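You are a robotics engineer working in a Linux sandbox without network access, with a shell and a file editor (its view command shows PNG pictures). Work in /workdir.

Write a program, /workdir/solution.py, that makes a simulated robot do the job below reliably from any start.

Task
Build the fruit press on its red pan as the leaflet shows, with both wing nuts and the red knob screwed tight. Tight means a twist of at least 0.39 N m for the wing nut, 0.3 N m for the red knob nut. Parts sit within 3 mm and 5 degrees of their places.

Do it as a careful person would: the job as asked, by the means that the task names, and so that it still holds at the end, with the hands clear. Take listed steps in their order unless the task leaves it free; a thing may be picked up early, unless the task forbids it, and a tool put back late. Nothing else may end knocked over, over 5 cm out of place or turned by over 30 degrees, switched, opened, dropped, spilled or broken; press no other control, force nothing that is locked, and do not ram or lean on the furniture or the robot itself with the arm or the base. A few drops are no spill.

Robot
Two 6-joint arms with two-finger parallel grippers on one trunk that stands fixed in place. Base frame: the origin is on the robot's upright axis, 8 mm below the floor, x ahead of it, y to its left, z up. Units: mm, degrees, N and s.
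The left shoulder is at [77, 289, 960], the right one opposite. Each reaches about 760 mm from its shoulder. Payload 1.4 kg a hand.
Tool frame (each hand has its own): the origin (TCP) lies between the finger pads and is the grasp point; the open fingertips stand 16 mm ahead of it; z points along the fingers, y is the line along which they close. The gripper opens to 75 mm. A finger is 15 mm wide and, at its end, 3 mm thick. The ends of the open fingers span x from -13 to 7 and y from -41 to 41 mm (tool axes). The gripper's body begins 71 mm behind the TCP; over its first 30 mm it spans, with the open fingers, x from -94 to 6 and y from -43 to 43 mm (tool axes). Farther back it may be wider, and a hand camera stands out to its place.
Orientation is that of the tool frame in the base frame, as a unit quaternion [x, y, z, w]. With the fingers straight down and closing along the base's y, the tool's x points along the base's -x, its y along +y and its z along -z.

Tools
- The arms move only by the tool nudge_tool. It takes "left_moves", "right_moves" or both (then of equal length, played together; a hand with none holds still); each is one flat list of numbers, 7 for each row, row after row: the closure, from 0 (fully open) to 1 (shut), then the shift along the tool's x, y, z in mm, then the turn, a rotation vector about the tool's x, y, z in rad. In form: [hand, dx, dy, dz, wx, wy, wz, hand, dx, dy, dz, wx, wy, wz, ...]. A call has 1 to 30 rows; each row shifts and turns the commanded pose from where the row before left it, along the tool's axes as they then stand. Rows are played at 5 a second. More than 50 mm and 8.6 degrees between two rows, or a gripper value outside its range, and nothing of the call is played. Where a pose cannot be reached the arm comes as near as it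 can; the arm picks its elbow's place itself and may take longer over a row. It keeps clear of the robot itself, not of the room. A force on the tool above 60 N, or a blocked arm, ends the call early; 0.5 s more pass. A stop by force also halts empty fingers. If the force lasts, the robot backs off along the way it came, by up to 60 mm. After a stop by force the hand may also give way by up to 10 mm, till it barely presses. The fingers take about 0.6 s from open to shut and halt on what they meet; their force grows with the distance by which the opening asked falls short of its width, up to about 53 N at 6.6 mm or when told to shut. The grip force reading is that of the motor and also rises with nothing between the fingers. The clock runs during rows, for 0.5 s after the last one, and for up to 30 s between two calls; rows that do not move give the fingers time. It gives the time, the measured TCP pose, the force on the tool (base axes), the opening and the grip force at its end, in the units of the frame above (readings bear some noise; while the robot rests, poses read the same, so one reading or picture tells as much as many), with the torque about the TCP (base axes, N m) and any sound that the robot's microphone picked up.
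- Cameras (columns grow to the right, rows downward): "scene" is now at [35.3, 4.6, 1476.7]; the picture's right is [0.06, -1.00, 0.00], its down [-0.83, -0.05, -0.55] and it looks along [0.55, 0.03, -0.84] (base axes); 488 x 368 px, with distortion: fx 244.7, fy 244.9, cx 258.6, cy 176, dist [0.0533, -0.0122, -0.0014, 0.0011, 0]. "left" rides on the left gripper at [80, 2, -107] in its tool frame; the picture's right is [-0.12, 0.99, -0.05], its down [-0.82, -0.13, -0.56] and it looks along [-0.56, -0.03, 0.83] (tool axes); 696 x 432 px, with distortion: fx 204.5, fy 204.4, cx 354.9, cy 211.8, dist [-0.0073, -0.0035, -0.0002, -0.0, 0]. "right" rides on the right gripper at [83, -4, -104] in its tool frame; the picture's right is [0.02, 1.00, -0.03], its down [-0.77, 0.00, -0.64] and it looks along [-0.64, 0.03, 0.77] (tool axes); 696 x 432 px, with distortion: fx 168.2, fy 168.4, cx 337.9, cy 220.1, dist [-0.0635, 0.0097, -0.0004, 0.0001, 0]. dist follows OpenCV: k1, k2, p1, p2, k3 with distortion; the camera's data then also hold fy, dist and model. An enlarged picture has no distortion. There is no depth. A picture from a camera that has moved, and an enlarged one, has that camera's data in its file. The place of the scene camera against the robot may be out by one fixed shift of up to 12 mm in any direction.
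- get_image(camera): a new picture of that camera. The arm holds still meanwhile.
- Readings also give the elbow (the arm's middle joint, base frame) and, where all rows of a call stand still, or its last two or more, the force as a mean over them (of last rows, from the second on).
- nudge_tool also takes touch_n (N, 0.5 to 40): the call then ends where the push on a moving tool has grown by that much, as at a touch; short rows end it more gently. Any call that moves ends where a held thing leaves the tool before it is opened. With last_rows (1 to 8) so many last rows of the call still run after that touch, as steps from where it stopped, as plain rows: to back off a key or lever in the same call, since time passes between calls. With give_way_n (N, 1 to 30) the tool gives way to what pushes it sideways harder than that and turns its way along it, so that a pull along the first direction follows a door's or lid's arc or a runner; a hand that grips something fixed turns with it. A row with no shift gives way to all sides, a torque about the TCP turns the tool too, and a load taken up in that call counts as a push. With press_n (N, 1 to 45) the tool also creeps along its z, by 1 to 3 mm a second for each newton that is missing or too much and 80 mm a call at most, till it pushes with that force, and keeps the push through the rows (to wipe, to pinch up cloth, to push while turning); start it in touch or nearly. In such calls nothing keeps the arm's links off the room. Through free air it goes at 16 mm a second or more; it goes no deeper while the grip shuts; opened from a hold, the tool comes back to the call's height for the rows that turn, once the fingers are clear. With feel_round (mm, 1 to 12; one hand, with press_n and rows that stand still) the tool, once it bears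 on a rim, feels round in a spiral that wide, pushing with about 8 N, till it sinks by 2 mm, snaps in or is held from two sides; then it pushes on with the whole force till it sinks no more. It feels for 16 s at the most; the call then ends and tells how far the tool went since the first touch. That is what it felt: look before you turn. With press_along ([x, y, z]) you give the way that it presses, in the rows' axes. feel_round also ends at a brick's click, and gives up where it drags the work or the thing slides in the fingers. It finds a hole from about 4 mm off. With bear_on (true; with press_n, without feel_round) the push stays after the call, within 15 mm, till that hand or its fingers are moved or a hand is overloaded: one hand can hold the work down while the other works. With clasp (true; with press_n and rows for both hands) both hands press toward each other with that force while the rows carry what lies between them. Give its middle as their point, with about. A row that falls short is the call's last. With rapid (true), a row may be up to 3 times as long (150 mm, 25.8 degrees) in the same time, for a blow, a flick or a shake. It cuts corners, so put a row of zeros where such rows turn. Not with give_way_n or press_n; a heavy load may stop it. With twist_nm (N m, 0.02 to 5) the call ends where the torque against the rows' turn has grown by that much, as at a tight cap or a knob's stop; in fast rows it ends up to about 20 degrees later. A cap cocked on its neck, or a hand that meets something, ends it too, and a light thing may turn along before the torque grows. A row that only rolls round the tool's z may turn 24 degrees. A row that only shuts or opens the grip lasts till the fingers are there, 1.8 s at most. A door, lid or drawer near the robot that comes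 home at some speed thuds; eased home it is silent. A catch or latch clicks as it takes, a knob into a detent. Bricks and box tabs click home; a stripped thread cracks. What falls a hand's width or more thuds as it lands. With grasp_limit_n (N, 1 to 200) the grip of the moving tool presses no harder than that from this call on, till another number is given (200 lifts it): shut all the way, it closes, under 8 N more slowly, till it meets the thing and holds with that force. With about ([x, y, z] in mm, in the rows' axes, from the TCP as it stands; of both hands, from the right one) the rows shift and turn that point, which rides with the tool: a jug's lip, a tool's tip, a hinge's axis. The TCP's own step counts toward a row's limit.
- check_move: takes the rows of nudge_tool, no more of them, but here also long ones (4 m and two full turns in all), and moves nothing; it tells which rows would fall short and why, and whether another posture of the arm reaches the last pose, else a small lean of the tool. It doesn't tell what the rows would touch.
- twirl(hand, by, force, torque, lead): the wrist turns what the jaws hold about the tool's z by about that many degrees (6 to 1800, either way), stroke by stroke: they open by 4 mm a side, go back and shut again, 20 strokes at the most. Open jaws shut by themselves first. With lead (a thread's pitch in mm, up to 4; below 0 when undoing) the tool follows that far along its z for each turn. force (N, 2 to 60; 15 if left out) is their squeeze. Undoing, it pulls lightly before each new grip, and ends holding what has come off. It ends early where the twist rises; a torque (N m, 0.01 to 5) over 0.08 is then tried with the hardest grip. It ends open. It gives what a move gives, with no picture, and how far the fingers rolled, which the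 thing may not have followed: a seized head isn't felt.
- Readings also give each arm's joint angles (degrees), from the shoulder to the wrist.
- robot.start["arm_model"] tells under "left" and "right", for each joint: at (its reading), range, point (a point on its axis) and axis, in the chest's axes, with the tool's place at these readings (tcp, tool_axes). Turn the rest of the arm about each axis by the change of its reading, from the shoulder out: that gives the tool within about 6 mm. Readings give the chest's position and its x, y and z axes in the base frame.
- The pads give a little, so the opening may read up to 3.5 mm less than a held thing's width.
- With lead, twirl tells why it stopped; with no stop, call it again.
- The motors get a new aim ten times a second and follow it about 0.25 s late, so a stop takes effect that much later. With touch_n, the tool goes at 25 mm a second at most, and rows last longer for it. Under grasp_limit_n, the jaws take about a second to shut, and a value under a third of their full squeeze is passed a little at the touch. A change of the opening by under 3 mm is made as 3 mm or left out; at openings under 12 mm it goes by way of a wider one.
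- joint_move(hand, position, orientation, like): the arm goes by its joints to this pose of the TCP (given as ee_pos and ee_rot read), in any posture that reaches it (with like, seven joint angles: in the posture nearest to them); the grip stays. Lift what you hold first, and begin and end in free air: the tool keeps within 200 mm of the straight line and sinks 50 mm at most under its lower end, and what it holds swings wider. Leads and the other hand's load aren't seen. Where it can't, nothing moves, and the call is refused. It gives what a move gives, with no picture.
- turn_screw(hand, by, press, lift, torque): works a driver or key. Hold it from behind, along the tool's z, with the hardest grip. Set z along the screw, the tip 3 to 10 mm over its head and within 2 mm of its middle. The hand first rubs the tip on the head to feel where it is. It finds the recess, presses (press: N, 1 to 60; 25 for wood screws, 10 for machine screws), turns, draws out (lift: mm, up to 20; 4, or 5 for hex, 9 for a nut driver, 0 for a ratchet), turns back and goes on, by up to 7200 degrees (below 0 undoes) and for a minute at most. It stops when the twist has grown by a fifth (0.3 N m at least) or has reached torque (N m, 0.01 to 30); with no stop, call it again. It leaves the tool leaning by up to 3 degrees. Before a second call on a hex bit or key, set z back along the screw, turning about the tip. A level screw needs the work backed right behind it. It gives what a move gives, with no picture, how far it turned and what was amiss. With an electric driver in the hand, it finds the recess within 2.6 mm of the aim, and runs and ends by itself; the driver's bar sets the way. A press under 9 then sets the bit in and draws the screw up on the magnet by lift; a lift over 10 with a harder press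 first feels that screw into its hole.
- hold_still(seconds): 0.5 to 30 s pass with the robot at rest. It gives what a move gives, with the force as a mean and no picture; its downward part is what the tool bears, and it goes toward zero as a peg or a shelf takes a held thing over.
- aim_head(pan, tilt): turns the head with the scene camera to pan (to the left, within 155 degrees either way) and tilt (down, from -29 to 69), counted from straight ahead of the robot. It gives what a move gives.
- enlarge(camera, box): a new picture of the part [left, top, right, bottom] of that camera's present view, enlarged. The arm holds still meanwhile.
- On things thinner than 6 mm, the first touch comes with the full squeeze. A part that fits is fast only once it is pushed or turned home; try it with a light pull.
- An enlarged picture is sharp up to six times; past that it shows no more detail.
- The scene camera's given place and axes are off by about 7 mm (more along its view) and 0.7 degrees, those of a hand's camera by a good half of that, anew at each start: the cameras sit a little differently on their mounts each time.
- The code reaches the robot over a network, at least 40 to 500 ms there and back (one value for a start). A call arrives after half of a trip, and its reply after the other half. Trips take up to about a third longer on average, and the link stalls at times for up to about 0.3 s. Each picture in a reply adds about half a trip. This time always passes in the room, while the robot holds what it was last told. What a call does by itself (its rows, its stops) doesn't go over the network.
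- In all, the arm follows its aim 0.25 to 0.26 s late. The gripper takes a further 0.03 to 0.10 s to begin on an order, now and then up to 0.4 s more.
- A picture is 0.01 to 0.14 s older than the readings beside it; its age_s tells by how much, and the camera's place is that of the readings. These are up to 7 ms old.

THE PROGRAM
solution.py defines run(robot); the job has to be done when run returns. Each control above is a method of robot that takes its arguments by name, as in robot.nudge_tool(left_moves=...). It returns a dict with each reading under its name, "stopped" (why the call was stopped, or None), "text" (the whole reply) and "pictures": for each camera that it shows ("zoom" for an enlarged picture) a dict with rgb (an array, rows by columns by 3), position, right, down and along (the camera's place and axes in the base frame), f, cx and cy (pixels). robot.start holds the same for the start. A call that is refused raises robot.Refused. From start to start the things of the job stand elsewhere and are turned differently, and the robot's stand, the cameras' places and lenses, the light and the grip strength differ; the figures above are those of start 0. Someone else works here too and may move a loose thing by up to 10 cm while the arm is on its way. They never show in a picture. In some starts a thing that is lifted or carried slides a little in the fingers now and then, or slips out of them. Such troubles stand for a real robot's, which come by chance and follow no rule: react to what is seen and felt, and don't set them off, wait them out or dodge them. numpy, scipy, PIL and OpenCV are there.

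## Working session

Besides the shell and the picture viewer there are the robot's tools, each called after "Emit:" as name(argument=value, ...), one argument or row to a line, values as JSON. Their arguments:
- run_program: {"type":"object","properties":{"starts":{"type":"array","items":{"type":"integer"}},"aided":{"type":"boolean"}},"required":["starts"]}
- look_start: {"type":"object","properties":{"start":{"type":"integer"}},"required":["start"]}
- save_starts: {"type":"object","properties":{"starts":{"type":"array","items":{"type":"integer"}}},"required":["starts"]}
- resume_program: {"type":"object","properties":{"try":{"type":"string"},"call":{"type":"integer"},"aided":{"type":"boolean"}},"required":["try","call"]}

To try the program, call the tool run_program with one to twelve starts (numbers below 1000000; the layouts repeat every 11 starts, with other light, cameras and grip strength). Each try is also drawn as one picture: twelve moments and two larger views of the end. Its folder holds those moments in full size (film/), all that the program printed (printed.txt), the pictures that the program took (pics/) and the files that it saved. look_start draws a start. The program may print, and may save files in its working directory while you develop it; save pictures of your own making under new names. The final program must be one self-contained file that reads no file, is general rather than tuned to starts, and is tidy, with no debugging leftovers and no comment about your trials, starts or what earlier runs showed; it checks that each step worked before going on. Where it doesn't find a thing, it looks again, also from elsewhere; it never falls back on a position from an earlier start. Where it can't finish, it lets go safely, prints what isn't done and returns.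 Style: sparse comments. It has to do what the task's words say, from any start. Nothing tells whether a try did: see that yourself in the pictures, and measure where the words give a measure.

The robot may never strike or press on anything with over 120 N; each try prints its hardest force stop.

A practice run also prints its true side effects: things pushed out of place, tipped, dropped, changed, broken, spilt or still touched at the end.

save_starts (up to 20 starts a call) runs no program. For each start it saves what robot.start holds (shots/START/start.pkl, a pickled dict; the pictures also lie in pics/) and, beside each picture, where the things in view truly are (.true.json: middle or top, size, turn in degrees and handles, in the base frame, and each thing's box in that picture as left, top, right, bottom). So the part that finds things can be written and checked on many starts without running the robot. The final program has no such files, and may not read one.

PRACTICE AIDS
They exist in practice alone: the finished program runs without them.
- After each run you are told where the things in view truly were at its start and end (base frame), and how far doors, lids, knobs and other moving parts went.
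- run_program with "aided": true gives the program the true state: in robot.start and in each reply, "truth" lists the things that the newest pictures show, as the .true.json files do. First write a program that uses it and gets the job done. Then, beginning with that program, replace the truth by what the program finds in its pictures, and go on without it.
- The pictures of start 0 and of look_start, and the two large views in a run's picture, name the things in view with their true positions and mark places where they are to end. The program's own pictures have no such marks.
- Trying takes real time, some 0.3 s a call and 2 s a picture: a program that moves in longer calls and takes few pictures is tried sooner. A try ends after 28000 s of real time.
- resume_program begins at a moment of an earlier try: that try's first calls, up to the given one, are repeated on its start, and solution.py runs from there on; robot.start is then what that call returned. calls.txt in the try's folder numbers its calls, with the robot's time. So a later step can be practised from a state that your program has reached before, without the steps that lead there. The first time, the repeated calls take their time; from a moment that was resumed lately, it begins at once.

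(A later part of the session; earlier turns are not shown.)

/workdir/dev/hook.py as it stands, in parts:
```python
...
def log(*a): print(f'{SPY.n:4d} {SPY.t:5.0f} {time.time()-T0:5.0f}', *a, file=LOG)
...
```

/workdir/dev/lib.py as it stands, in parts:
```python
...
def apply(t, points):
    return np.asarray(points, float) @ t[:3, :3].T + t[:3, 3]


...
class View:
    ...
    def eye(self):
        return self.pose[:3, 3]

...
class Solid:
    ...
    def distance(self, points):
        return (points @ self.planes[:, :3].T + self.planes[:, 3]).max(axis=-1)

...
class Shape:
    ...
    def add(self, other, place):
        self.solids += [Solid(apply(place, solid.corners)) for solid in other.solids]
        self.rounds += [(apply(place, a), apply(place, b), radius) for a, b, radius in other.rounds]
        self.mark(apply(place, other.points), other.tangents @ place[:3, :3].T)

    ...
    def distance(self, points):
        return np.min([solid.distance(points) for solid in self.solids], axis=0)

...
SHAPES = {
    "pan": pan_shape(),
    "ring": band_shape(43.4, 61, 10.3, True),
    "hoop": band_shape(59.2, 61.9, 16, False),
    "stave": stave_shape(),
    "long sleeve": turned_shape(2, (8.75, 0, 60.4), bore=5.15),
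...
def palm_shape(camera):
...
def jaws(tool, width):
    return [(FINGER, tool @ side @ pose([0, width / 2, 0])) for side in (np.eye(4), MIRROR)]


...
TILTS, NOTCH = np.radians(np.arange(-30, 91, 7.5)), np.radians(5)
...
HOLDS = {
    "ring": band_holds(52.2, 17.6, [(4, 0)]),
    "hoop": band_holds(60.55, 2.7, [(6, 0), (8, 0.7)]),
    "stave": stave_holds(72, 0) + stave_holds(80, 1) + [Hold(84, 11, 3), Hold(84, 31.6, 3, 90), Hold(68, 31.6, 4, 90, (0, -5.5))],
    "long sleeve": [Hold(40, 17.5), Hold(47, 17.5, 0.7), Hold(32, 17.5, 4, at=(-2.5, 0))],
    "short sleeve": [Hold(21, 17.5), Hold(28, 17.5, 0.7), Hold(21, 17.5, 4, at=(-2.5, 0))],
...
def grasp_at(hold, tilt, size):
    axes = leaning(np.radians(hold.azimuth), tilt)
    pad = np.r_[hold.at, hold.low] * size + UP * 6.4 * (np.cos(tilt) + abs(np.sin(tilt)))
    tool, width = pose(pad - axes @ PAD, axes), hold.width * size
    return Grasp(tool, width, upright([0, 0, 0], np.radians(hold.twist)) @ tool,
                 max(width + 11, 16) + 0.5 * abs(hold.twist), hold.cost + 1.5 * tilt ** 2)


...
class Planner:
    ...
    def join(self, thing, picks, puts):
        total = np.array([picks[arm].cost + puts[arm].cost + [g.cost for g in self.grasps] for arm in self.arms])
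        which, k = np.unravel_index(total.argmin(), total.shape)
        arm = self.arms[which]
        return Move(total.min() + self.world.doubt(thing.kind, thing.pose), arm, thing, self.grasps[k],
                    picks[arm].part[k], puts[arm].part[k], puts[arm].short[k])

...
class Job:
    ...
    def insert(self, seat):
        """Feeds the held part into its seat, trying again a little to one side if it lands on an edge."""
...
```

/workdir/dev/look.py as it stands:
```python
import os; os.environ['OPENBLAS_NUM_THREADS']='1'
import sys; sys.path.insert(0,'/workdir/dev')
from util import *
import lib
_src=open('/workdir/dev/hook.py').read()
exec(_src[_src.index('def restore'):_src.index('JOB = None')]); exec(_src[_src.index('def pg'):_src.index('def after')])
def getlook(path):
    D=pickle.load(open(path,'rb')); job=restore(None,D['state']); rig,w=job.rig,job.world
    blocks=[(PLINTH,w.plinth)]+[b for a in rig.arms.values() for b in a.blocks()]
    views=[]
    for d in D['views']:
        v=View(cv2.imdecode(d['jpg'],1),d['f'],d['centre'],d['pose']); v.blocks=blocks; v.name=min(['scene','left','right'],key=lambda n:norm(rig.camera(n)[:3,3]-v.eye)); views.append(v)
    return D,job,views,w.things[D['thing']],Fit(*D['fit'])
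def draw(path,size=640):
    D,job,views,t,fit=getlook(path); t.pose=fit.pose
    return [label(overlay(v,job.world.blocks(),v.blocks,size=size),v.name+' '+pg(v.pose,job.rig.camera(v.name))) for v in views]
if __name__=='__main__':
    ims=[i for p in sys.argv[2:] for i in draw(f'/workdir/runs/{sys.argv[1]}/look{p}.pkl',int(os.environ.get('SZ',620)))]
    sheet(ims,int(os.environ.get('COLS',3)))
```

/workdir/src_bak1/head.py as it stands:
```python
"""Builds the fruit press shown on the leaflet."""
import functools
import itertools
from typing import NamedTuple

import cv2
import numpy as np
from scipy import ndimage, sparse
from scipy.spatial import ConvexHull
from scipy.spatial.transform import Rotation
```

```bash
cd /workdir && cat > dev/stat.py <<'E'
import sys,re,glob
for r in sys.argv[1:]:
  for p in sorted(glob.glob(f'/workdir/runs/{r}*/log.txt')):
    L=open(p).read().split('\n'); S=[];St=[];H=[];A=[]; last=''
    num=lambda s:[float(x) for x in re.findall(r'-?\d+\.\d*',s)]
    for l in L:
        if 'MOVE ' in l: last='M'; kind=l.split('MOVE ')[1][:3]
        if 'SCREW' in l or 'TROUBLE' in l: last='X'
        if last!='M': continue
        if 'SEATED' in l: v=num(l.split('SEATED')[1]); S.append(f'{kind}{v[4]:.1f}')
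        if 'standing' in l: v=num(l.split('standing')[1]); St.append(f'{(v[2]**2+v[3]**2)**.5:.1f}/{v[4]:.0f}')
        if 'in_hand' in l: v=num(l.split('in_hand')[1]); H.append(f'{v[0]:.2f}'[2:])
        if 'anchor' in l: v=num(l.split('anchor')[1]); A.append(v[0])
    print(p.split('/')[-2],'seat z',' '.join(S)); print('   stand',' '.join(St)); print('   hand',' '.join(H),'anchor min',min(A,default=0))
E
python3 dev/stat.py 029 016;  cut -c1-135 runs/029_start19/log.txt | awk '($1>=60 && $1<=421)' | grep "MOVE\|gripped\|SEATED ring"
```

```text
029_start14 seat z rin1.0 sta1.2 sta1.5 sta1.8 sta1.9 sta2.0 sta1.3 sta1.7 sta1.8 lon0.5 lon1.4 hoo1.0 pla1.7 sho-0.0 sho0.6 bea-0.5 nut5.6 nut6.2
   stand 0.0/-0 1.2/-0 2.0/1 1.8/0 3.2/-0 6.5/-0 1.2/0 0.9/-0 2.4/0 0.9/-0 1.8/1 2.6/1 0.4/-1 0.7/-1 0.4/0 1.1/-0 0.4/-1 1.0/1 2.2/-1 0.0/0 3.4/-1 0.1/-0 0.9/2
   hand 57 77 78 62 70 53 72 61 57 67 67 63 65 54 57 72 66 49 64 61 58 47 50 54 54 49 anchor min 0.36
029_start16 seat z rin0.0 sta0.6 sta0.2 sta0.7 sta0.5 sta0.4 sta0.6 sta0.7 sta0.7 lon0.3 lon-0.2 hoo0.1 pla0.7 sho-0.4 sho-0.7 bea-1.5 nut5.0 nut5.3 han-0.7 kno8.6
   stand 1.2/-0 0.1/-0 0.7/-0 0.4/-0 0.1/-0 1.8/1 1.6/1 0.4/1 1.9/1 0.6/-0 2.1/-0 0.9/0 0.1/1 0.9/-1 1.6/-2 1.4/-2 0.1/-0 0.5/-1 2.3/1 0.4/-1 1.5/-0
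   hand 60 79 82 75 71 74 74 77 74 77 77 68 60 77 69 59 57 61 65 58 47 47 anchor min 0.4
029_start17 seat z rin0.8 sta1.7 sta1.9 sta1.7 sta1.5 sta1.5 sta1.4 sta1.8 sta1.6 lon1.4 lon1.8 hoo0.9 pla1.4 sho0.6 sho0.1 bea-0.4 nut4.8 nut5.3 han-0.1 kno7.7
   stand 0.2/-0 0.6/1 0.6/1 0.8/0 1.2/-2 0.8/-0 0.9/-1 0.8/-0 0.5/-1 0.4/1 0.2/0 2.3/0 1.3/-1 0.9/0 1.8/1 0.5/-0 1.0/1 0.1/-1 0.4/-0 0.2/-0 0.6/0 0.9/-1 0.5/1
   hand 56 61 31 32 54 73 68 68 64 64 74 72 59 73 56 72 57 57 58 56 68 61 62 60 60 61 53 59 anchor min 0.36
029_start19 seat z rin2.2 sta2.6 sta2.7 sta3.0 sta3.0 sta3.0 sta2.6 sta2.7 sta2.7 sta2.7 sta2.6 lon1.8 lon3.2 lon2.2 hoo2.0 pla2.9
   stand 0.1/-0 1.0/-0 0.2/-1 0.6/0 1.5/2 4.3/1 1.3/-1 0.8/-1 0.9/2 1.6/-1 0.5/1 1.9/-0 1.3/-1 1.1/-1 4.2/-0 0.2/1 1.9/2 0.3/-0 0.2/1 0.4/0 0.8/-0
   hand 62 81 53 71 45 56 78 80 78 75 79 74 73 67 71 62 64 61 60 75 anchor min 0.38
016_start0 seat z rin0.6 sta0.9 sta0.9 sta0.9 sta1.0 sta11.0 sta1.3 sta1.0 sta1.2 lon0.9 lon1.0 hoo1.7 pla1.0
   stand 0.1/-0 0.7/-1 2.4/-0 0.6/2 3.4/0 0.8/1 1.5/-0 0.4/1 0.4/0 1.8/-0 3.5/-0 1.0/-0 0.2/0 1.0/-1 1.3/-2 0.4/0 0.6/-2 0.6/0
   hand 54 56 69 81 84 71 80 80 78 82 68 76 72 83 67 69 64 67 80 anchor min 0.48
016_start1 seat z rin-0.8 sta9.9 sta-0.0 sta0.0 sta-0.1 sta4.4 sta-0.1 sta-0.0 sta-0.1 lon-0.0 lon1.5 hoo0.4 pla-0.1 sho1.5 sho1.2 bea2.4
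   stand 0.3/-1 1.8/1 0.1/-0 0.9/-1 1.1/-1 1.2/-1 0.3/0 1.5/2 2.7/2 0.5/0 0.9/-1 0.6/2 0.4/0 0.6/0 0.2/-1 0.2/-1
   hand 58 77 76 69 82 76 73 76 75 70 70 65 63 72 71 67 58 anchor min 0.43
016_start2 seat z rin-0.0 sta1.0 sta1.3 sta10.6 sta10.0 sta1.5 sta0.9 sta0.9 sta0.9 lon-0.3 lon1.4 hoo1.5 pla1.1
   stand 0.6/0 0.3/0 0.7/-1 1.0/-0 4.1/-0 1.6/-1 1.4/2 1.1/-1 0.1/0 0.9/-0 0.6/-0 0.2/0 0.9/-0 0.9/0
   hand 46 60 75 68 73 74 77 72 78 72 60 73 67 75 49 anchor min 0.37
016_start4 seat z rin-0.7 sta10.3 sta0.1 sta0.2 sta0.1 sta0.1 sta0.2 sta0.2 sta-0.0 lon0.2 lon0.6 hoo0.8 pla0.0 sho1.0 sho1.7 bea2.4
   stand 1.1/0 2.5/1 0.7/2 0.0/0 0.4/-0 2.6/-2 0.9/-0 0.8/-1 0.8/0 1.2/1 0.2/0 0.8/-0 0.5/0 1.0/-0 0.2/0 0.9/0 0.1/-0
   hand 63 59 71 70 65 72 76 73 71 70 63 82 75 64 61 74 80 64 60 anchor min 0.38
  60    92   263 MOVE ring [379.5 378.3 751.4] left direct cost 0.6 tilt 38 w 18.4 short 0.0
  70   143   296     gripped 18.3 [ 0.9 -0.5 -0.2] [ 0.1 -1.2  2.3]
  89   172   331   SEATED ring q0.49 s2.0 [0.  0.1 2.2][-0.1 -0.2  0.2]
  89   172   333 MOVE stave [ 509.6 -101.7  751.8] left direct cost 1.8 tilt 53 w 33.1 short 0.0
  99   191   347     gripped 32.3 [-0.   1.3 -1.9] [-0.2  1.   0.4]
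 114   211   382 MOVE stave [ 543.2 -211.4  751.2] right STAGE cost 0.1 tilt -15 w 11.5 short 0.0
 124   241   400     gripped 10.8 [-0.6  0.5  0.5] [0. 0. 0.]
 132   253   420 MOVE stave [432. -30. 746.] left direct cost 10.5 tilt 45 w 33.1 short 4.8
 142   279   436     gripped 32.3 [ 0.   0.4 -0.7] [ 0.  -0.3  1.8]
 154   293   460 MOVE stave [ 571.3 -152.9  750.8] right STAGE cost 0.7 tilt 23 w 33.1 short 0.0
 165   318   475     gripped 32.3 [-0.5 -0.4 -0.2] [-0.8 -0.8 -0.5]
 176   332   491 MOVE stave [456.  36. 746.] left direct cost 2.3 tilt 30 w 11.5 short 0.0
 187   352   503     gripped 11.0 [ 0.9 -0.8  1.9] [-0.6  0.6 -0.2]
 218   379   549 MOVE stave [614.  159.8 768.4] left direct cost 15.7 tilt 38 w 11.5 short 0.0
 226   405   563     gripped 11.0 [-0.4  1.2  0. ] [-0.8 -0.7 -0.5]
 258   435   617 MOVE stave [614.3 160.8 768.1] left direct cost 20.6 tilt 30 w 11.5 short 5.9
 267   462   632     gripped 11.0 [ 1.1 -0.5  3.1] [ 0.2 -0.6 -0.1]
 281   478   654 MOVE stave [639.2 -90.  745.9] right direct cost 1.6 tilt 60 w 11.5 short 0.0
 291   499   667     gripped 10.8 [-0.2 -0.9 -0.3] [-0.6 -1.   0.9]
 306   519   693 MOVE stave [ 543.4 -151.8  751.2] left direct cost 2.6 tilt 60 w 11.5 short 0.0
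 316   541   708     gripped 11.0 [-0.1  0.5  0.7] [-0.9  2.   0.4]
 331   562   738 MOVE stave [ 668.3 -206.6  746.4] right direct cost 1.9 tilt 45 w 33.1 short 0.0
 342   583   752     gripped 32.3 [-0.1  0.6  0.5] [ 0.3 -0.8  2. ]
 346   589   761     PRESS MOVED [580.2 117.6 762.7] 96.0
 354   599   775 MOVE stave [565.4 -95.1 751.3] left direct cost 6.5 tilt 53 w 11.5 short 1.0
 364   620   790     gripped 10.8 [2.3 0.6 0.7] [-1.   2.1  1. ]
 368   625   798     PRESS MOVED [578.1 116.6 762.7] 96.0
 377   639   827 MOVE stave [ 736.7 -276.2  745.9] right STAGE cost 2.6 tilt 68 w 33.1 short 0.0
 387   664   842     gripped 32.6 [ 0.   1.2 -1. ] [-1.9  0.5  0.5]
 395   676   856 MOVE stave [456.  36. 746.] left direct cost 2.1 tilt 30 w 11.5 short 0.0
 405   694   869     gripped 10.8 [0.4 0.2 1. ] [-1.1 -0.5  0.5]
 421   718   898 MOVE long sleeve [ 458.3 -250.3  751.1] right direct cost 3.8 tilt 60 w 18.3 short 0.0
```

```bash
cd /workdir && SZ=800 COLS=2 python3 dev/look.py 029_start14 785_stand; cat > tmp/p7.py <<'E'
import sys; sys.path.insert(0,'/workdir/dev')
from look import *
for kind in HOLDS:
    sh=SHAPES[kind]; seen=set()
    for h in HOLDS[kind]:
        row=[]
        for t in TILTS:
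            g=grasp_at(h,t,1.0); P=lambda o:np.vstack([apply(at,s.skin) for s,at in jaws(np.eye(4),o)]+[palm_shape([82,0,-105]).skin])
            row.append('%4.1f/%4.1f'%(sh.distance(apply(g.tool,P(g.width))).min(),sh.distance(apply(g.approach,P(g.opening))).min()))
        r=' '.join(row[::2])
        if r not in seen: print(kind[:5],h.low,h.width,h.azimuth,np.array(h.at),h.twist,r)
        seen.add(r)
E
python3 tmp/p7.py
```

```text
ring 4 17.6 -45 [43.3 30.5] 0.0 -5.6/-5.1 -3.7/-1.9 -2.8/-0.7 -0.1/ 1.6 -0.1/ 3.8 -0.0/ 3.9  0.0/ 4.1 -2.3/-0.9 -8.0/-7.6
ring 4 17.6 -45 [36.9 36.9] 0.0 -3.0/-2.7 -0.8/ 1.3  0.0/ 3.2  0.0/ 5.5  0.0/ 5.5  0.0/ 5.5  0.0/ 1.6 -4.0/-3.2 -7.7/-6.7
ring 4 17.6 -45 [30.5 43.3] 0.0 -2.1/-0.4 -0.0/ 4.1 -0.0/ 5.5  0.0/ 4.3 -0.0/ 3.2 -1.2/ 1.2 -3.1/ 0.8 -5.0/-5.0 -7.3/-6.5
ring 4 17.6 135 [43.3 30.5] 0.0 -2.1/-0.4 -0.0/ 4.1  0.0/ 5.5 -0.0/ 4.3 -0.0/ 3.2 -1.2/ 1.2 -3.1/ 0.8 -5.0/-5.0 -7.3/-6.5
ring 4 17.6 135 [36.9 36.9] 0.0 -3.0/-2.7 -0.8/ 1.3  0.0/ 3.2  0.0/ 5.5  0.0/ 5.5  0.0/ 5.5 -0.0/ 1.6 -4.0/-3.2 -7.7/-6.7
ring 4 17.6 135 [30.5 43.3] 0.0 -5.6/-5.1 -3.7/-1.9 -2.8/-0.7 -0.1/ 1.6 -0.1/ 3.8  0.0/ 3.9  0.0/ 4.1 -2.3/-0.9 -8.0/-7.6
ring 4 17.6 0 [ 9.  52.2] 0.0 -5.6/-5.1 -3.7/-1.9 -2.8/-0.7 -0.1/ 1.6 -0.1/ 3.8 -0.0/ 3.9 -0.0/ 4.1 -2.3/-0.9 -8.0/-7.6
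ring 4 17.6 0 [ 0.  52.2] 0.0 -3.0/-2.7 -0.8/ 1.3 -0.0/ 3.2 -0.0/ 5.5 -0.0/ 5.5 -0.0/ 5.5 -0.0/ 1.6 -4.0/-3.2 -7.7/-6.7
ring 4 17.6 0 [-9.  52.2] 0.0 -2.1/-0.4 -0.0/ 4.1 -0.0/ 5.5 -0.0/ 4.3 -0.0/ 3.2 -1.2/ 1.2 -3.1/ 0.8 -5.0/-5.0 -7.3/-6.5
ring 4 17.6 45 [-36.9  36.9] 0.0 -3.0/-2.7 -0.8/ 1.3 -0.0/ 3.2 -0.0/ 5.5  0.0/ 5.5 -0.0/ 5.5  0.0/ 1.6 -4.0/-3.2 -7.7/-6.7
ring 4 17.6 225 [-30.5  43.3] 0.0 -2.1/-0.4 -0.0/ 4.1  0.0/ 5.5 -0.0/ 4.3  0.0/ 3.2 -1.2/ 1.2 -3.1/ 0.8 -5.0/-5.0 -7.3/-6.5
ring 4 17.6 225 [-36.9  36.9] 0.0 -3.0/-2.7 -0.8/ 1.3  0.0/ 3.2 -0.0/ 5.5  0.0/ 5.5 -0.0/ 5.5  0.0/ 1.6 -4.0/-3.2 -7.7/-6.7
hoop 6 2.7 -45 [49.2 36.5] 0.0 -1.2/-0.9 -1.2/ 1.2 -0.0/ 4.1 -0.0/ 6.3 -0.0/ 6.6 -0.0/ 6.6 -0.0/ 6.6 -0.0/ 2.5 -1.3/-1.3
hoop 8 2.7 -45 [49.2 36.5] 0.0 -1.2/-0.1 -0.0/ 3.2 -0.0/ 4.1 -0.0/ 6.6 -0.0/ 6.6 -0.0/ 6.6 -0.0/ 6.6 -0.0/ 3.1 -1.3/-1.3
hoop 6 2.7 -45 [42.8 42.8] 0.0 -0.1/ 0.9 -0.0/ 5.3 -0.0/ 6.6 -0.0/ 6.6 -0.0/ 6.6 -0.0/ 6.6 -0.0/ 5.1 -0.0/-0.3 -1.3/-1.3
hoop 8 2.7 -45 [42.8 42.8] 0.0 -0.0/ 1.3 -0.0/ 5.3 -0.0/ 6.6 -0.0/ 6.6 -0.0/ 6.6 -0.0/ 6.6 -0.0/ 6.5 -0.0/ 1.7 -1.3/-1.3
hoop 6 2.7 -45 [36.5 49.2] 0.0 -0.0/ 2.4 -0.0/ 6.6 -0.0/ 6.6 -0.0/ 6.6 -0.0/ 6.6 -0.0/ 6.1 -0.0/ 3.6 -0.9/-1.2 -1.1/-1.3
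hoop 8 2.7 -45 [36.5 49.2] 0.0 -0.0/ 3.6 -0.0/ 6.6 -0.0/ 6.6 -0.0/ 6.6 -0.0/ 6.6 -0.0/ 6.1 -0.0/ 5.6 -0.5/-0.6 -1.1/-1.3
hoop 6 2.7 135 [49.2 36.5] 0.0 -0.0/ 2.4 -0.0/ 6.6 -0.0/ 6.6 -0.0/ 6.6 -0.0/ 6.6 -0.0/ 6.1 -0.0/ 3.6 -0.9/-1.2 -6.8/-5.2
hoop 8 2.7 135 [49.2 36.5] 0.0 -0.0/ 3.6 -0.0/ 6.6 -0.0/ 6.6 -0.0/ 6.6 -0.0/ 6.6 -0.0/ 6.1 -0.0/ 5.6 -0.5/-0.6 -7.9/-5.2
hoop 6 2.7 135 [42.8 42.8] 0.0 -0.1/ 0.9 -0.0/ 5.3 -0.0/ 6.6 -0.0/ 6.6 -0.0/ 6.6 -0.0/ 6.6 -0.0/ 5.1 -0.0/-0.3 -6.1/-5.8
hoop 8 2.7 135 [42.8 42.8] 0.0 -0.0/ 1.3 -0.0/ 5.3 -0.0/ 6.6 -0.0/ 6.6 -0.0/ 6.6 -0.0/ 6.6 -0.0/ 6.5 -0.0/ 1.7 -7.9/-7.6
hoop 6 2.7 135 [36.5 49.2] 0.0 -1.2/-0.9 -1.2/ 1.2 -0.0/ 4.1 -0.0/ 6.3 -0.0/ 6.6 -0.0/ 6.6 -0.0/ 6.6 -0.0/ 2.5 -6.1/-5.6
hoop 8 2.7 135 [36.5 49.2] 0.0 -1.2/-0.1 -0.0/ 3.2 -0.0/ 4.1 -0.0/ 6.6 -0.0/ 6.6 -0.0/ 6.6 -0.0/ 6.6 -0.0/ 3.1 -7.9/-6.3
hoop 8 2.7 45 [-42.8  42.8] 0.0 -0.0/ 1.3 -0.0/ 5.3 -0.0/ 6.6 -0.0/ 6.6 -0.0/ 6.6 -0.0/ 6.6 -0.0/ 6.5 -0.0/ 1.7 -7.9/-6.5
stave 72 11 0.0 [-7  0] 0.0  0.0/ 5.5  0.0/ 5.5  0.0/ 5.5  0.0/ 5.5  0.0/ 5.5  0.0/ 5.5  0.0/ 5.5  0.0/ 5.5  0.0/ 5.5
stave 72 11 0.0 [0 0] -36  0.0/ 5.0  0.0/ 4.6  0.0/ 4.8  0.0/ 5.2  0.0/ 4.5  0.0/ 4.7  0.0/ 4.6  0.0/ 4.6  0.0/ 5.3
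stave 72 11 0.0 [0 0] -24  0.0/ 4.7  0.0/ 4.8  0.0/ 4.3  0.0/ 4.3  0.0/ 5.4  0.0/ 4.8  0.0/ 4.5  0.0/ 4.7  0.0/ 5.2
stave 72 11 0.0 [0 0] -12  0.0/ 4.7  0.0/ 4.6  0.0/ 4.8  0.0/ 5.2  0.0/ 5.8  0.0/ 5.5  0.0/ 5.1  0.0/ 4.7  0.0/ 4.6
stave 72 31.6 90 [0 0] 0.0  0.0/ 5.5  0.0/ 5.5  0.0/ 5.5  0.0/ 5.5  0.0/ 5.5  0.0/ 5.5  0.0/ 5.5 -0.0/ 5.5  0.0/ 5.5
stave 80 11 0.0 [0 0] -36  0.0/ 5.0  0.0/ 4.8  0.0/ 4.9  0.0/ 5.4  0.0/ 5.3  0.0/ 4.7  0.0/ 4.9  0.0/ 4.6  0.0/ 5.3
stave 80 11 0.0 [0 0] -24  0.0/ 4.7  0.0/ 4.8  0.0/ 4.7  0.0/ 5.4  0.0/ 6.3  0.0/ 5.5  0.0/ 4.6  0.0/ 4.7  0.0/ 5.2
stave 80 11 0.0 [0 0] -12  0.0/ 4.7  0.0/ 4.6  0.0/ 4.8  0.0/ 5.9  0.0/ 6.3  0.0/ 5.9  0.0/ 5.4  0.0/ 4.8  0.0/ 4.6
stave 68 31.6 90 [ 0.  -5.5] 0.0  0.0/ 5.5  0.0/ 5.5  0.0/ 5.5  0.0/ 5.5  0.0/ 5.5  0.0/ 5.5  0.0/ 5.5 -0.0/ 5.5 -0.0/ 5.5
long  40 17.5 0.0 [0 0] 0.0  0.0/ 5.4  0.2/ 5.6  0.0/ 5.4  0.0/ 5.4  0.2/ 5.6  0.0/ 5.4  0.0/ 5.4  0.1/ 5.5  0.2/ 5.6
long  47 17.5 0.0 [0 0] 0.0  0.0/ 5.4  0.2/ 5.6  0.4/ 5.4  0.1/ 5.4  0.2/ 5.6  0.0/ 5.4  0.0/ 5.4  0.1/ 5.5  0.2/ 5.6
long  32 17.5 0.0 [-2.5  0. ] 0.0  0.1/ 5.5  0.0/ 5.4  0.0/ 5.4  0.0/ 5.4  0.0/ 5.4  0.0/ 5.4  0.0/ 5.4  0.1/ 5.5  0.2/ 5.6
short 21 17.5 0.0 [0 0] 0.0  0.0/ 5.4  0.2/ 5.6  0.0/ 5.4  0.0/ 5.4  0.2/ 5.6  0.0/ 5.4  0.0/ 5.4  0.1/ 5.5  0.2/ 5.6
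short 28 17.5 0.0 [0 0] 0.0  0.0/ 5.4  0.2/ 5.6  0.4/ 5.4  0.1/ 5.4  0.2/ 5.6  0.0/ 5.4  0.0/ 5.4  0.1/ 5.5  0.2/ 5.6
short 21 17.5 0.0 [-2.5  0. ] 0.0  0.1/ 5.5  0.0/ 5.4  0.0/ 5.4  0.0/ 5.4  0.0/ 5.4  0.0/ 5.4  0.0/ 5.4  0.2/ 5.5  0.2/ 5.6
plate 100 20.4 0.0 [0 0] 0.0  0.0/ 5.4  0.2/ 5.6  0.0/ 5.4  0.0/ 5.4  0.2/ 5.6  0.0/ 5.4  0.0/ 5.4  0.1/ 5.5  0.2/ 5.6
plate 106 20.4 0.0 [0 0] 0.0  0.0/ 5.4  0.2/ 5.6  0.0/ 5.4  0.1/ 5.4  0.2/ 5.6  0.0/ 5.4  0.0/ 5.4  0.1/ 5.5  0.2/ 5.6
plate 80 20.4 0.0 [0 0] 0.0  0.0/ 5.4  0.1/ 5.5  0.0/ 5.4  0.0/ 5.4  0.1/ 5.5  0.0/ 5.4  0.0/ 5.4  0.1/ 5.5  0.2/ 5.6
beam 70 11 0.0 [0 0] 0.0 -0.1/ 1.8 -0.1/ 1.7 -0.1/ 1.7 -0.1/ 1.7 -0.1/ 1.8 -0.1/ 1.8 -0.0/ 1.8 -0.0/ 1.8 -0.0/ 1.9
beam 5 31.4 0.0 [0 0] 0.0  0.0/ 5.4  0.2/ 5.0 -3.3/-3.3 -0.2/-0.2 -1.5/-1.5  0.0/ 5.4  0.0/ 5.4  0.1/ 5.5 -4.6/-4.6
nut 3 18.8 -17 [0 0] 0.0  0.1/ 5.5  0.3/ 5.4  0.3/ 5.6  0.1/ 5.5  0.1/ 5.5  0.1/ 5.5  0.1/ 5.6  0.1/ 5.5  0.1/ 5.5
nut 3 18.8 0 [0 0] 0.0  0.2/ 5.4  0.3/ 5.6  0.4/ 5.8  0.1/ 5.5  0.2/ 5.6  0.0/ 5.4  0.0/ 5.4  0.1/ 5.5  0.2/ 5.6
nut 10 42 75 [0 0] 0.0  1.0/ 4.7  1.1/ 4.6  1.0/ 4.4  0.5/ 4.6  0.4/ 4.7  0.6/ 5.2  0.9/ 5.1  1.2/ 4.9  0.8/ 4.3
nut 10 42 90 [0 0] 0.0  0.5/ 4.8  0.2/ 4.7  0.3/ 4.9  0.7/ 4.7  0.5/ 4.7  0.4/ 4.9  0.3/ 4.8  0.4/ 4.9  0.5/ 4.8
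handl 2.6 8.2 0 [24  0] 0.0 -2.0/ 1.7 -0.2/ 2.3  0.1/ 2.9  0.1/ 3.5  0.0/ 3.7  0.2/ 1.3 -0.6/-0.6 -2.5/-2.3 -5.1/-2.3
handl 2.6 8.2 180 [24  0] 0.0 -4.7/-2.3 -1.6/-1.2 -0.9/-0.9  0.1/ 1.4  0.0/ 2.9  0.2/ 3.2  0.1/ 3.4 -1.1/ 1.3 -2.6/ 2.0
knob 5 29.5 0.0 [0 0] 0.0 -0.0/ 5.2 -0.1/ 5.3  0.2/ 5.2  0.1/ 5.2 -0.0/ 5.4 -0.1/ 5.2 -0.2/ 5.2 -0.1/ 5.2 -0.0/ 5.4
```

View /workdir/tmp/a.png

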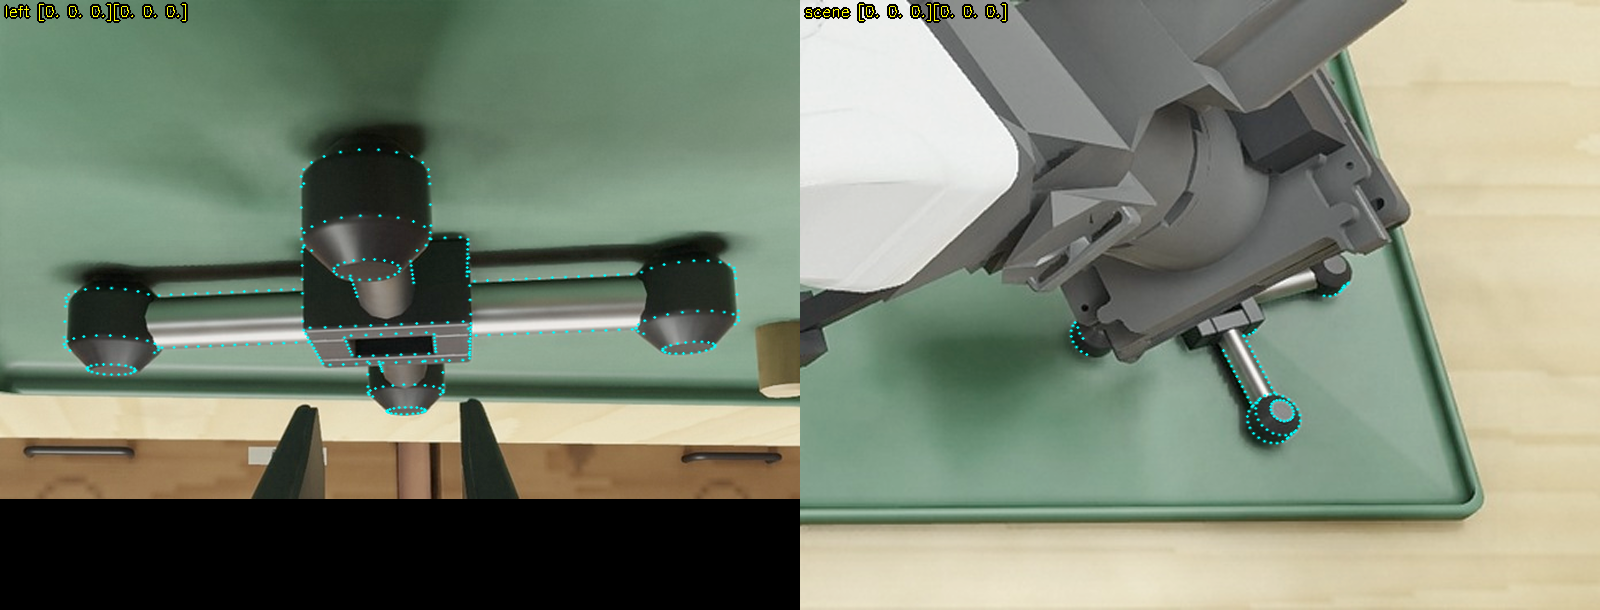

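```bash
cd /workdir && wc -l src/*.py && cat src/head.py src/kin.py
```

```text
   249 src/arm.py
   187 src/fit.py
    13 src/head.py
   343 src/job.py
   133 src/kin.py
    24 src/main.py
   401 src/plan.py
   128 src/screw.py
   144 src/shapes.py
   157 src/solid.py
   283 src/survey.py
   260 src/view.py
  2322 total
"""Builds the fruit press shown on the leaflet."""
import contextlib
import functools
import itertools
from typing import NamedTuple

import cv2
import numpy as np
from scipy import ndimage, sparse
from scipy.spatial import ConvexHull
from scipy.spatial.distance import cdist
from scipy.spatial.transform import Rotation


UP = np.array([0.0, 0.0, 1.0])
SIDE = {"left": -1.0, "right": 1.0}


def norm(v):
    return np.linalg.norm(v, axis=-1)


def unit(v):
    return np.asarray(v, float) / norm(v)[..., None]


def rot(vec):
    return Rotation.from_rotvec(vec).as_matrix()


def rotvec(mat):
    return Rotation.from_matrix(mat).as_rotvec()


def about(axis, angle):
    i, j = (axis + 1) % 3, (axis + 2) % 3
    r = np.zeros(np.shape(angle) + (3, 3))
    r[..., axis, axis] = 1
    r[..., i, i] = r[..., j, j] = np.cos(angle)
    r[..., j, i], r[..., i, j] = np.sin(angle), -np.sin(angle)
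    return r


rot_x, rot_y, rot_z = (functools.partial(about, axis) for axis in range(3))


def pose(p=(0, 0, 0), r=np.eye(3)):
    t = np.zeros(np.broadcast_shapes(np.shape(p)[:-1], r.shape[:-2]) + (4, 4))
    t[..., :3, :3], t[..., :3, 3], t[..., 3, 3] = r, p, 1
    return t


inv = np.linalg.inv


def apply(t, points):
    return np.asarray(points, float) @ t[:3, :3].T + t[:3, 3]


def raised(t, height):
    return pose(np.multiply.outer(height, UP)) @ t


def nudged(t, step):
    """t shifted by step[:3] and turned by step[3:] about its own origin, in outer axes."""
    return pose(t[:3, 3] + step[:3], rot(step[3:6]) @ t[:3, :3])


def gap(a, b):
    """The step that takes b to a."""
    return np.r_[a[:3, 3] - b[:3, 3], rotvec(a[:3, :3] @ b[:3, :3].T)]


def wrap(a, period=2 * np.pi):
    return (a + period / 2) % period - period / 2


def yaw_of(place):
    return np.arctan2(place[1, 0] - place[0, 1], place[0, 0] + place[1, 1])


def tipped(place):
    return abs(place[2, 2]) < 0.95


def upright(point, yaw):
    return pose(point, rot_z(yaw))


def leaning(azimuth, tilt):
    """Tool axes with the fingers leaning by tilt towards azimuth and closing level."""
    return rot_z(azimuth) @ rot_y(np.pi - tilt)


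UPPER, FORE, WRIST, REACH_Z, REACH_X = 264.0, 252.24, 74.0, 166.28, 44.02
BEND = np.radians(103.76)


def base_of(hand):
    return np.array([60.0, -300.0 * SIDE[hand], 960.0])


def chain(hand, q):
    """Tool pose, joint points and joint axes; q is in the right arm's convention."""
    q = np.moveaxis(q, -1, 0)
    column = rot_z(q[0])
    out, n, up = np.moveaxis(column, -1, 0)
    wrist = column @ rot_y(q[1] + q[2] + q[3])
    links = [base_of(hand) + 0 * out, 20 * out, UPPER * (column @ rot_y(q[1]))[..., 2],
             FORE * (column @ rot_y(q[1] + q[2] - BEND))[..., 0], WRIST * wrist[..., 2], 0 * out]
    points = np.cumsum(np.stack(links, axis=-2), axis=-2)
    r = wrist @ rot_x(q[4]) @ rot_z(q[5])
    return (pose(points[..., 5, :] + r @ [REACH_X, 0, REACH_Z], r), points,
            np.stack([up, n, n, n, wrist[..., 0], r[..., 2]], axis=-2))


def fk(hand, q):
    return chain(hand, q)[0]


def ik(hand, t):
    """Joint angles (elbow up) and the shoulder-to-wrist span."""
    r = t[..., :3, :3]
    x, y, z = np.moveaxis(t[..., :3, 3] - r @ [REACH_X, 0, REACH_Z] - base_of(hand), -1, 0)
    yaw = np.arctan2(y, x)
    r = rot_z(-yaw) @ r
    dip = np.arctan2(r[..., 0, 2], r[..., 2, 2]) % (2 * np.pi)
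    r = rot_y(-dip) @ r
    a, b = np.hypot(x, y) - 20 - WRIST * np.sin(dip), z - WRIST * np.cos(dip)
    span = np.hypot(a, b)
    fold = np.arccos(np.clip((span ** 2 - UPPER ** 2 - FORE ** 2) / (2 * UPPER * FORE), -1, 1))
    shoulder = np.arctan2(a, b) - np.arctan2(FORE * np.sin(fold), UPPER + FORE * np.cos(fold))
    elbow = BEND - np.pi / 2 + fold
    return np.stack([yaw, shoulder, elbow, wrap(dip - shoulder - elbow), np.arctan2(-r[..., 1, 2], r[..., 2, 2]),
                     np.arctan2(-r[..., 0, 1], r[..., 0, 0])], axis=-1), span


def read_joints(hand, reply):
    a = np.radians(np.delete(reply[hand + "_joint angles"], 2))
    a[4] -= np.pi / 2
    a[[0, 4, 5]] *= SIDE[hand]
    return a


def read_pose(hand, reply):
    return pose(reply[hand + "_ee_pos"], Rotation.from_quat(reply[hand + "_ee_rot"]).as_matrix())
```

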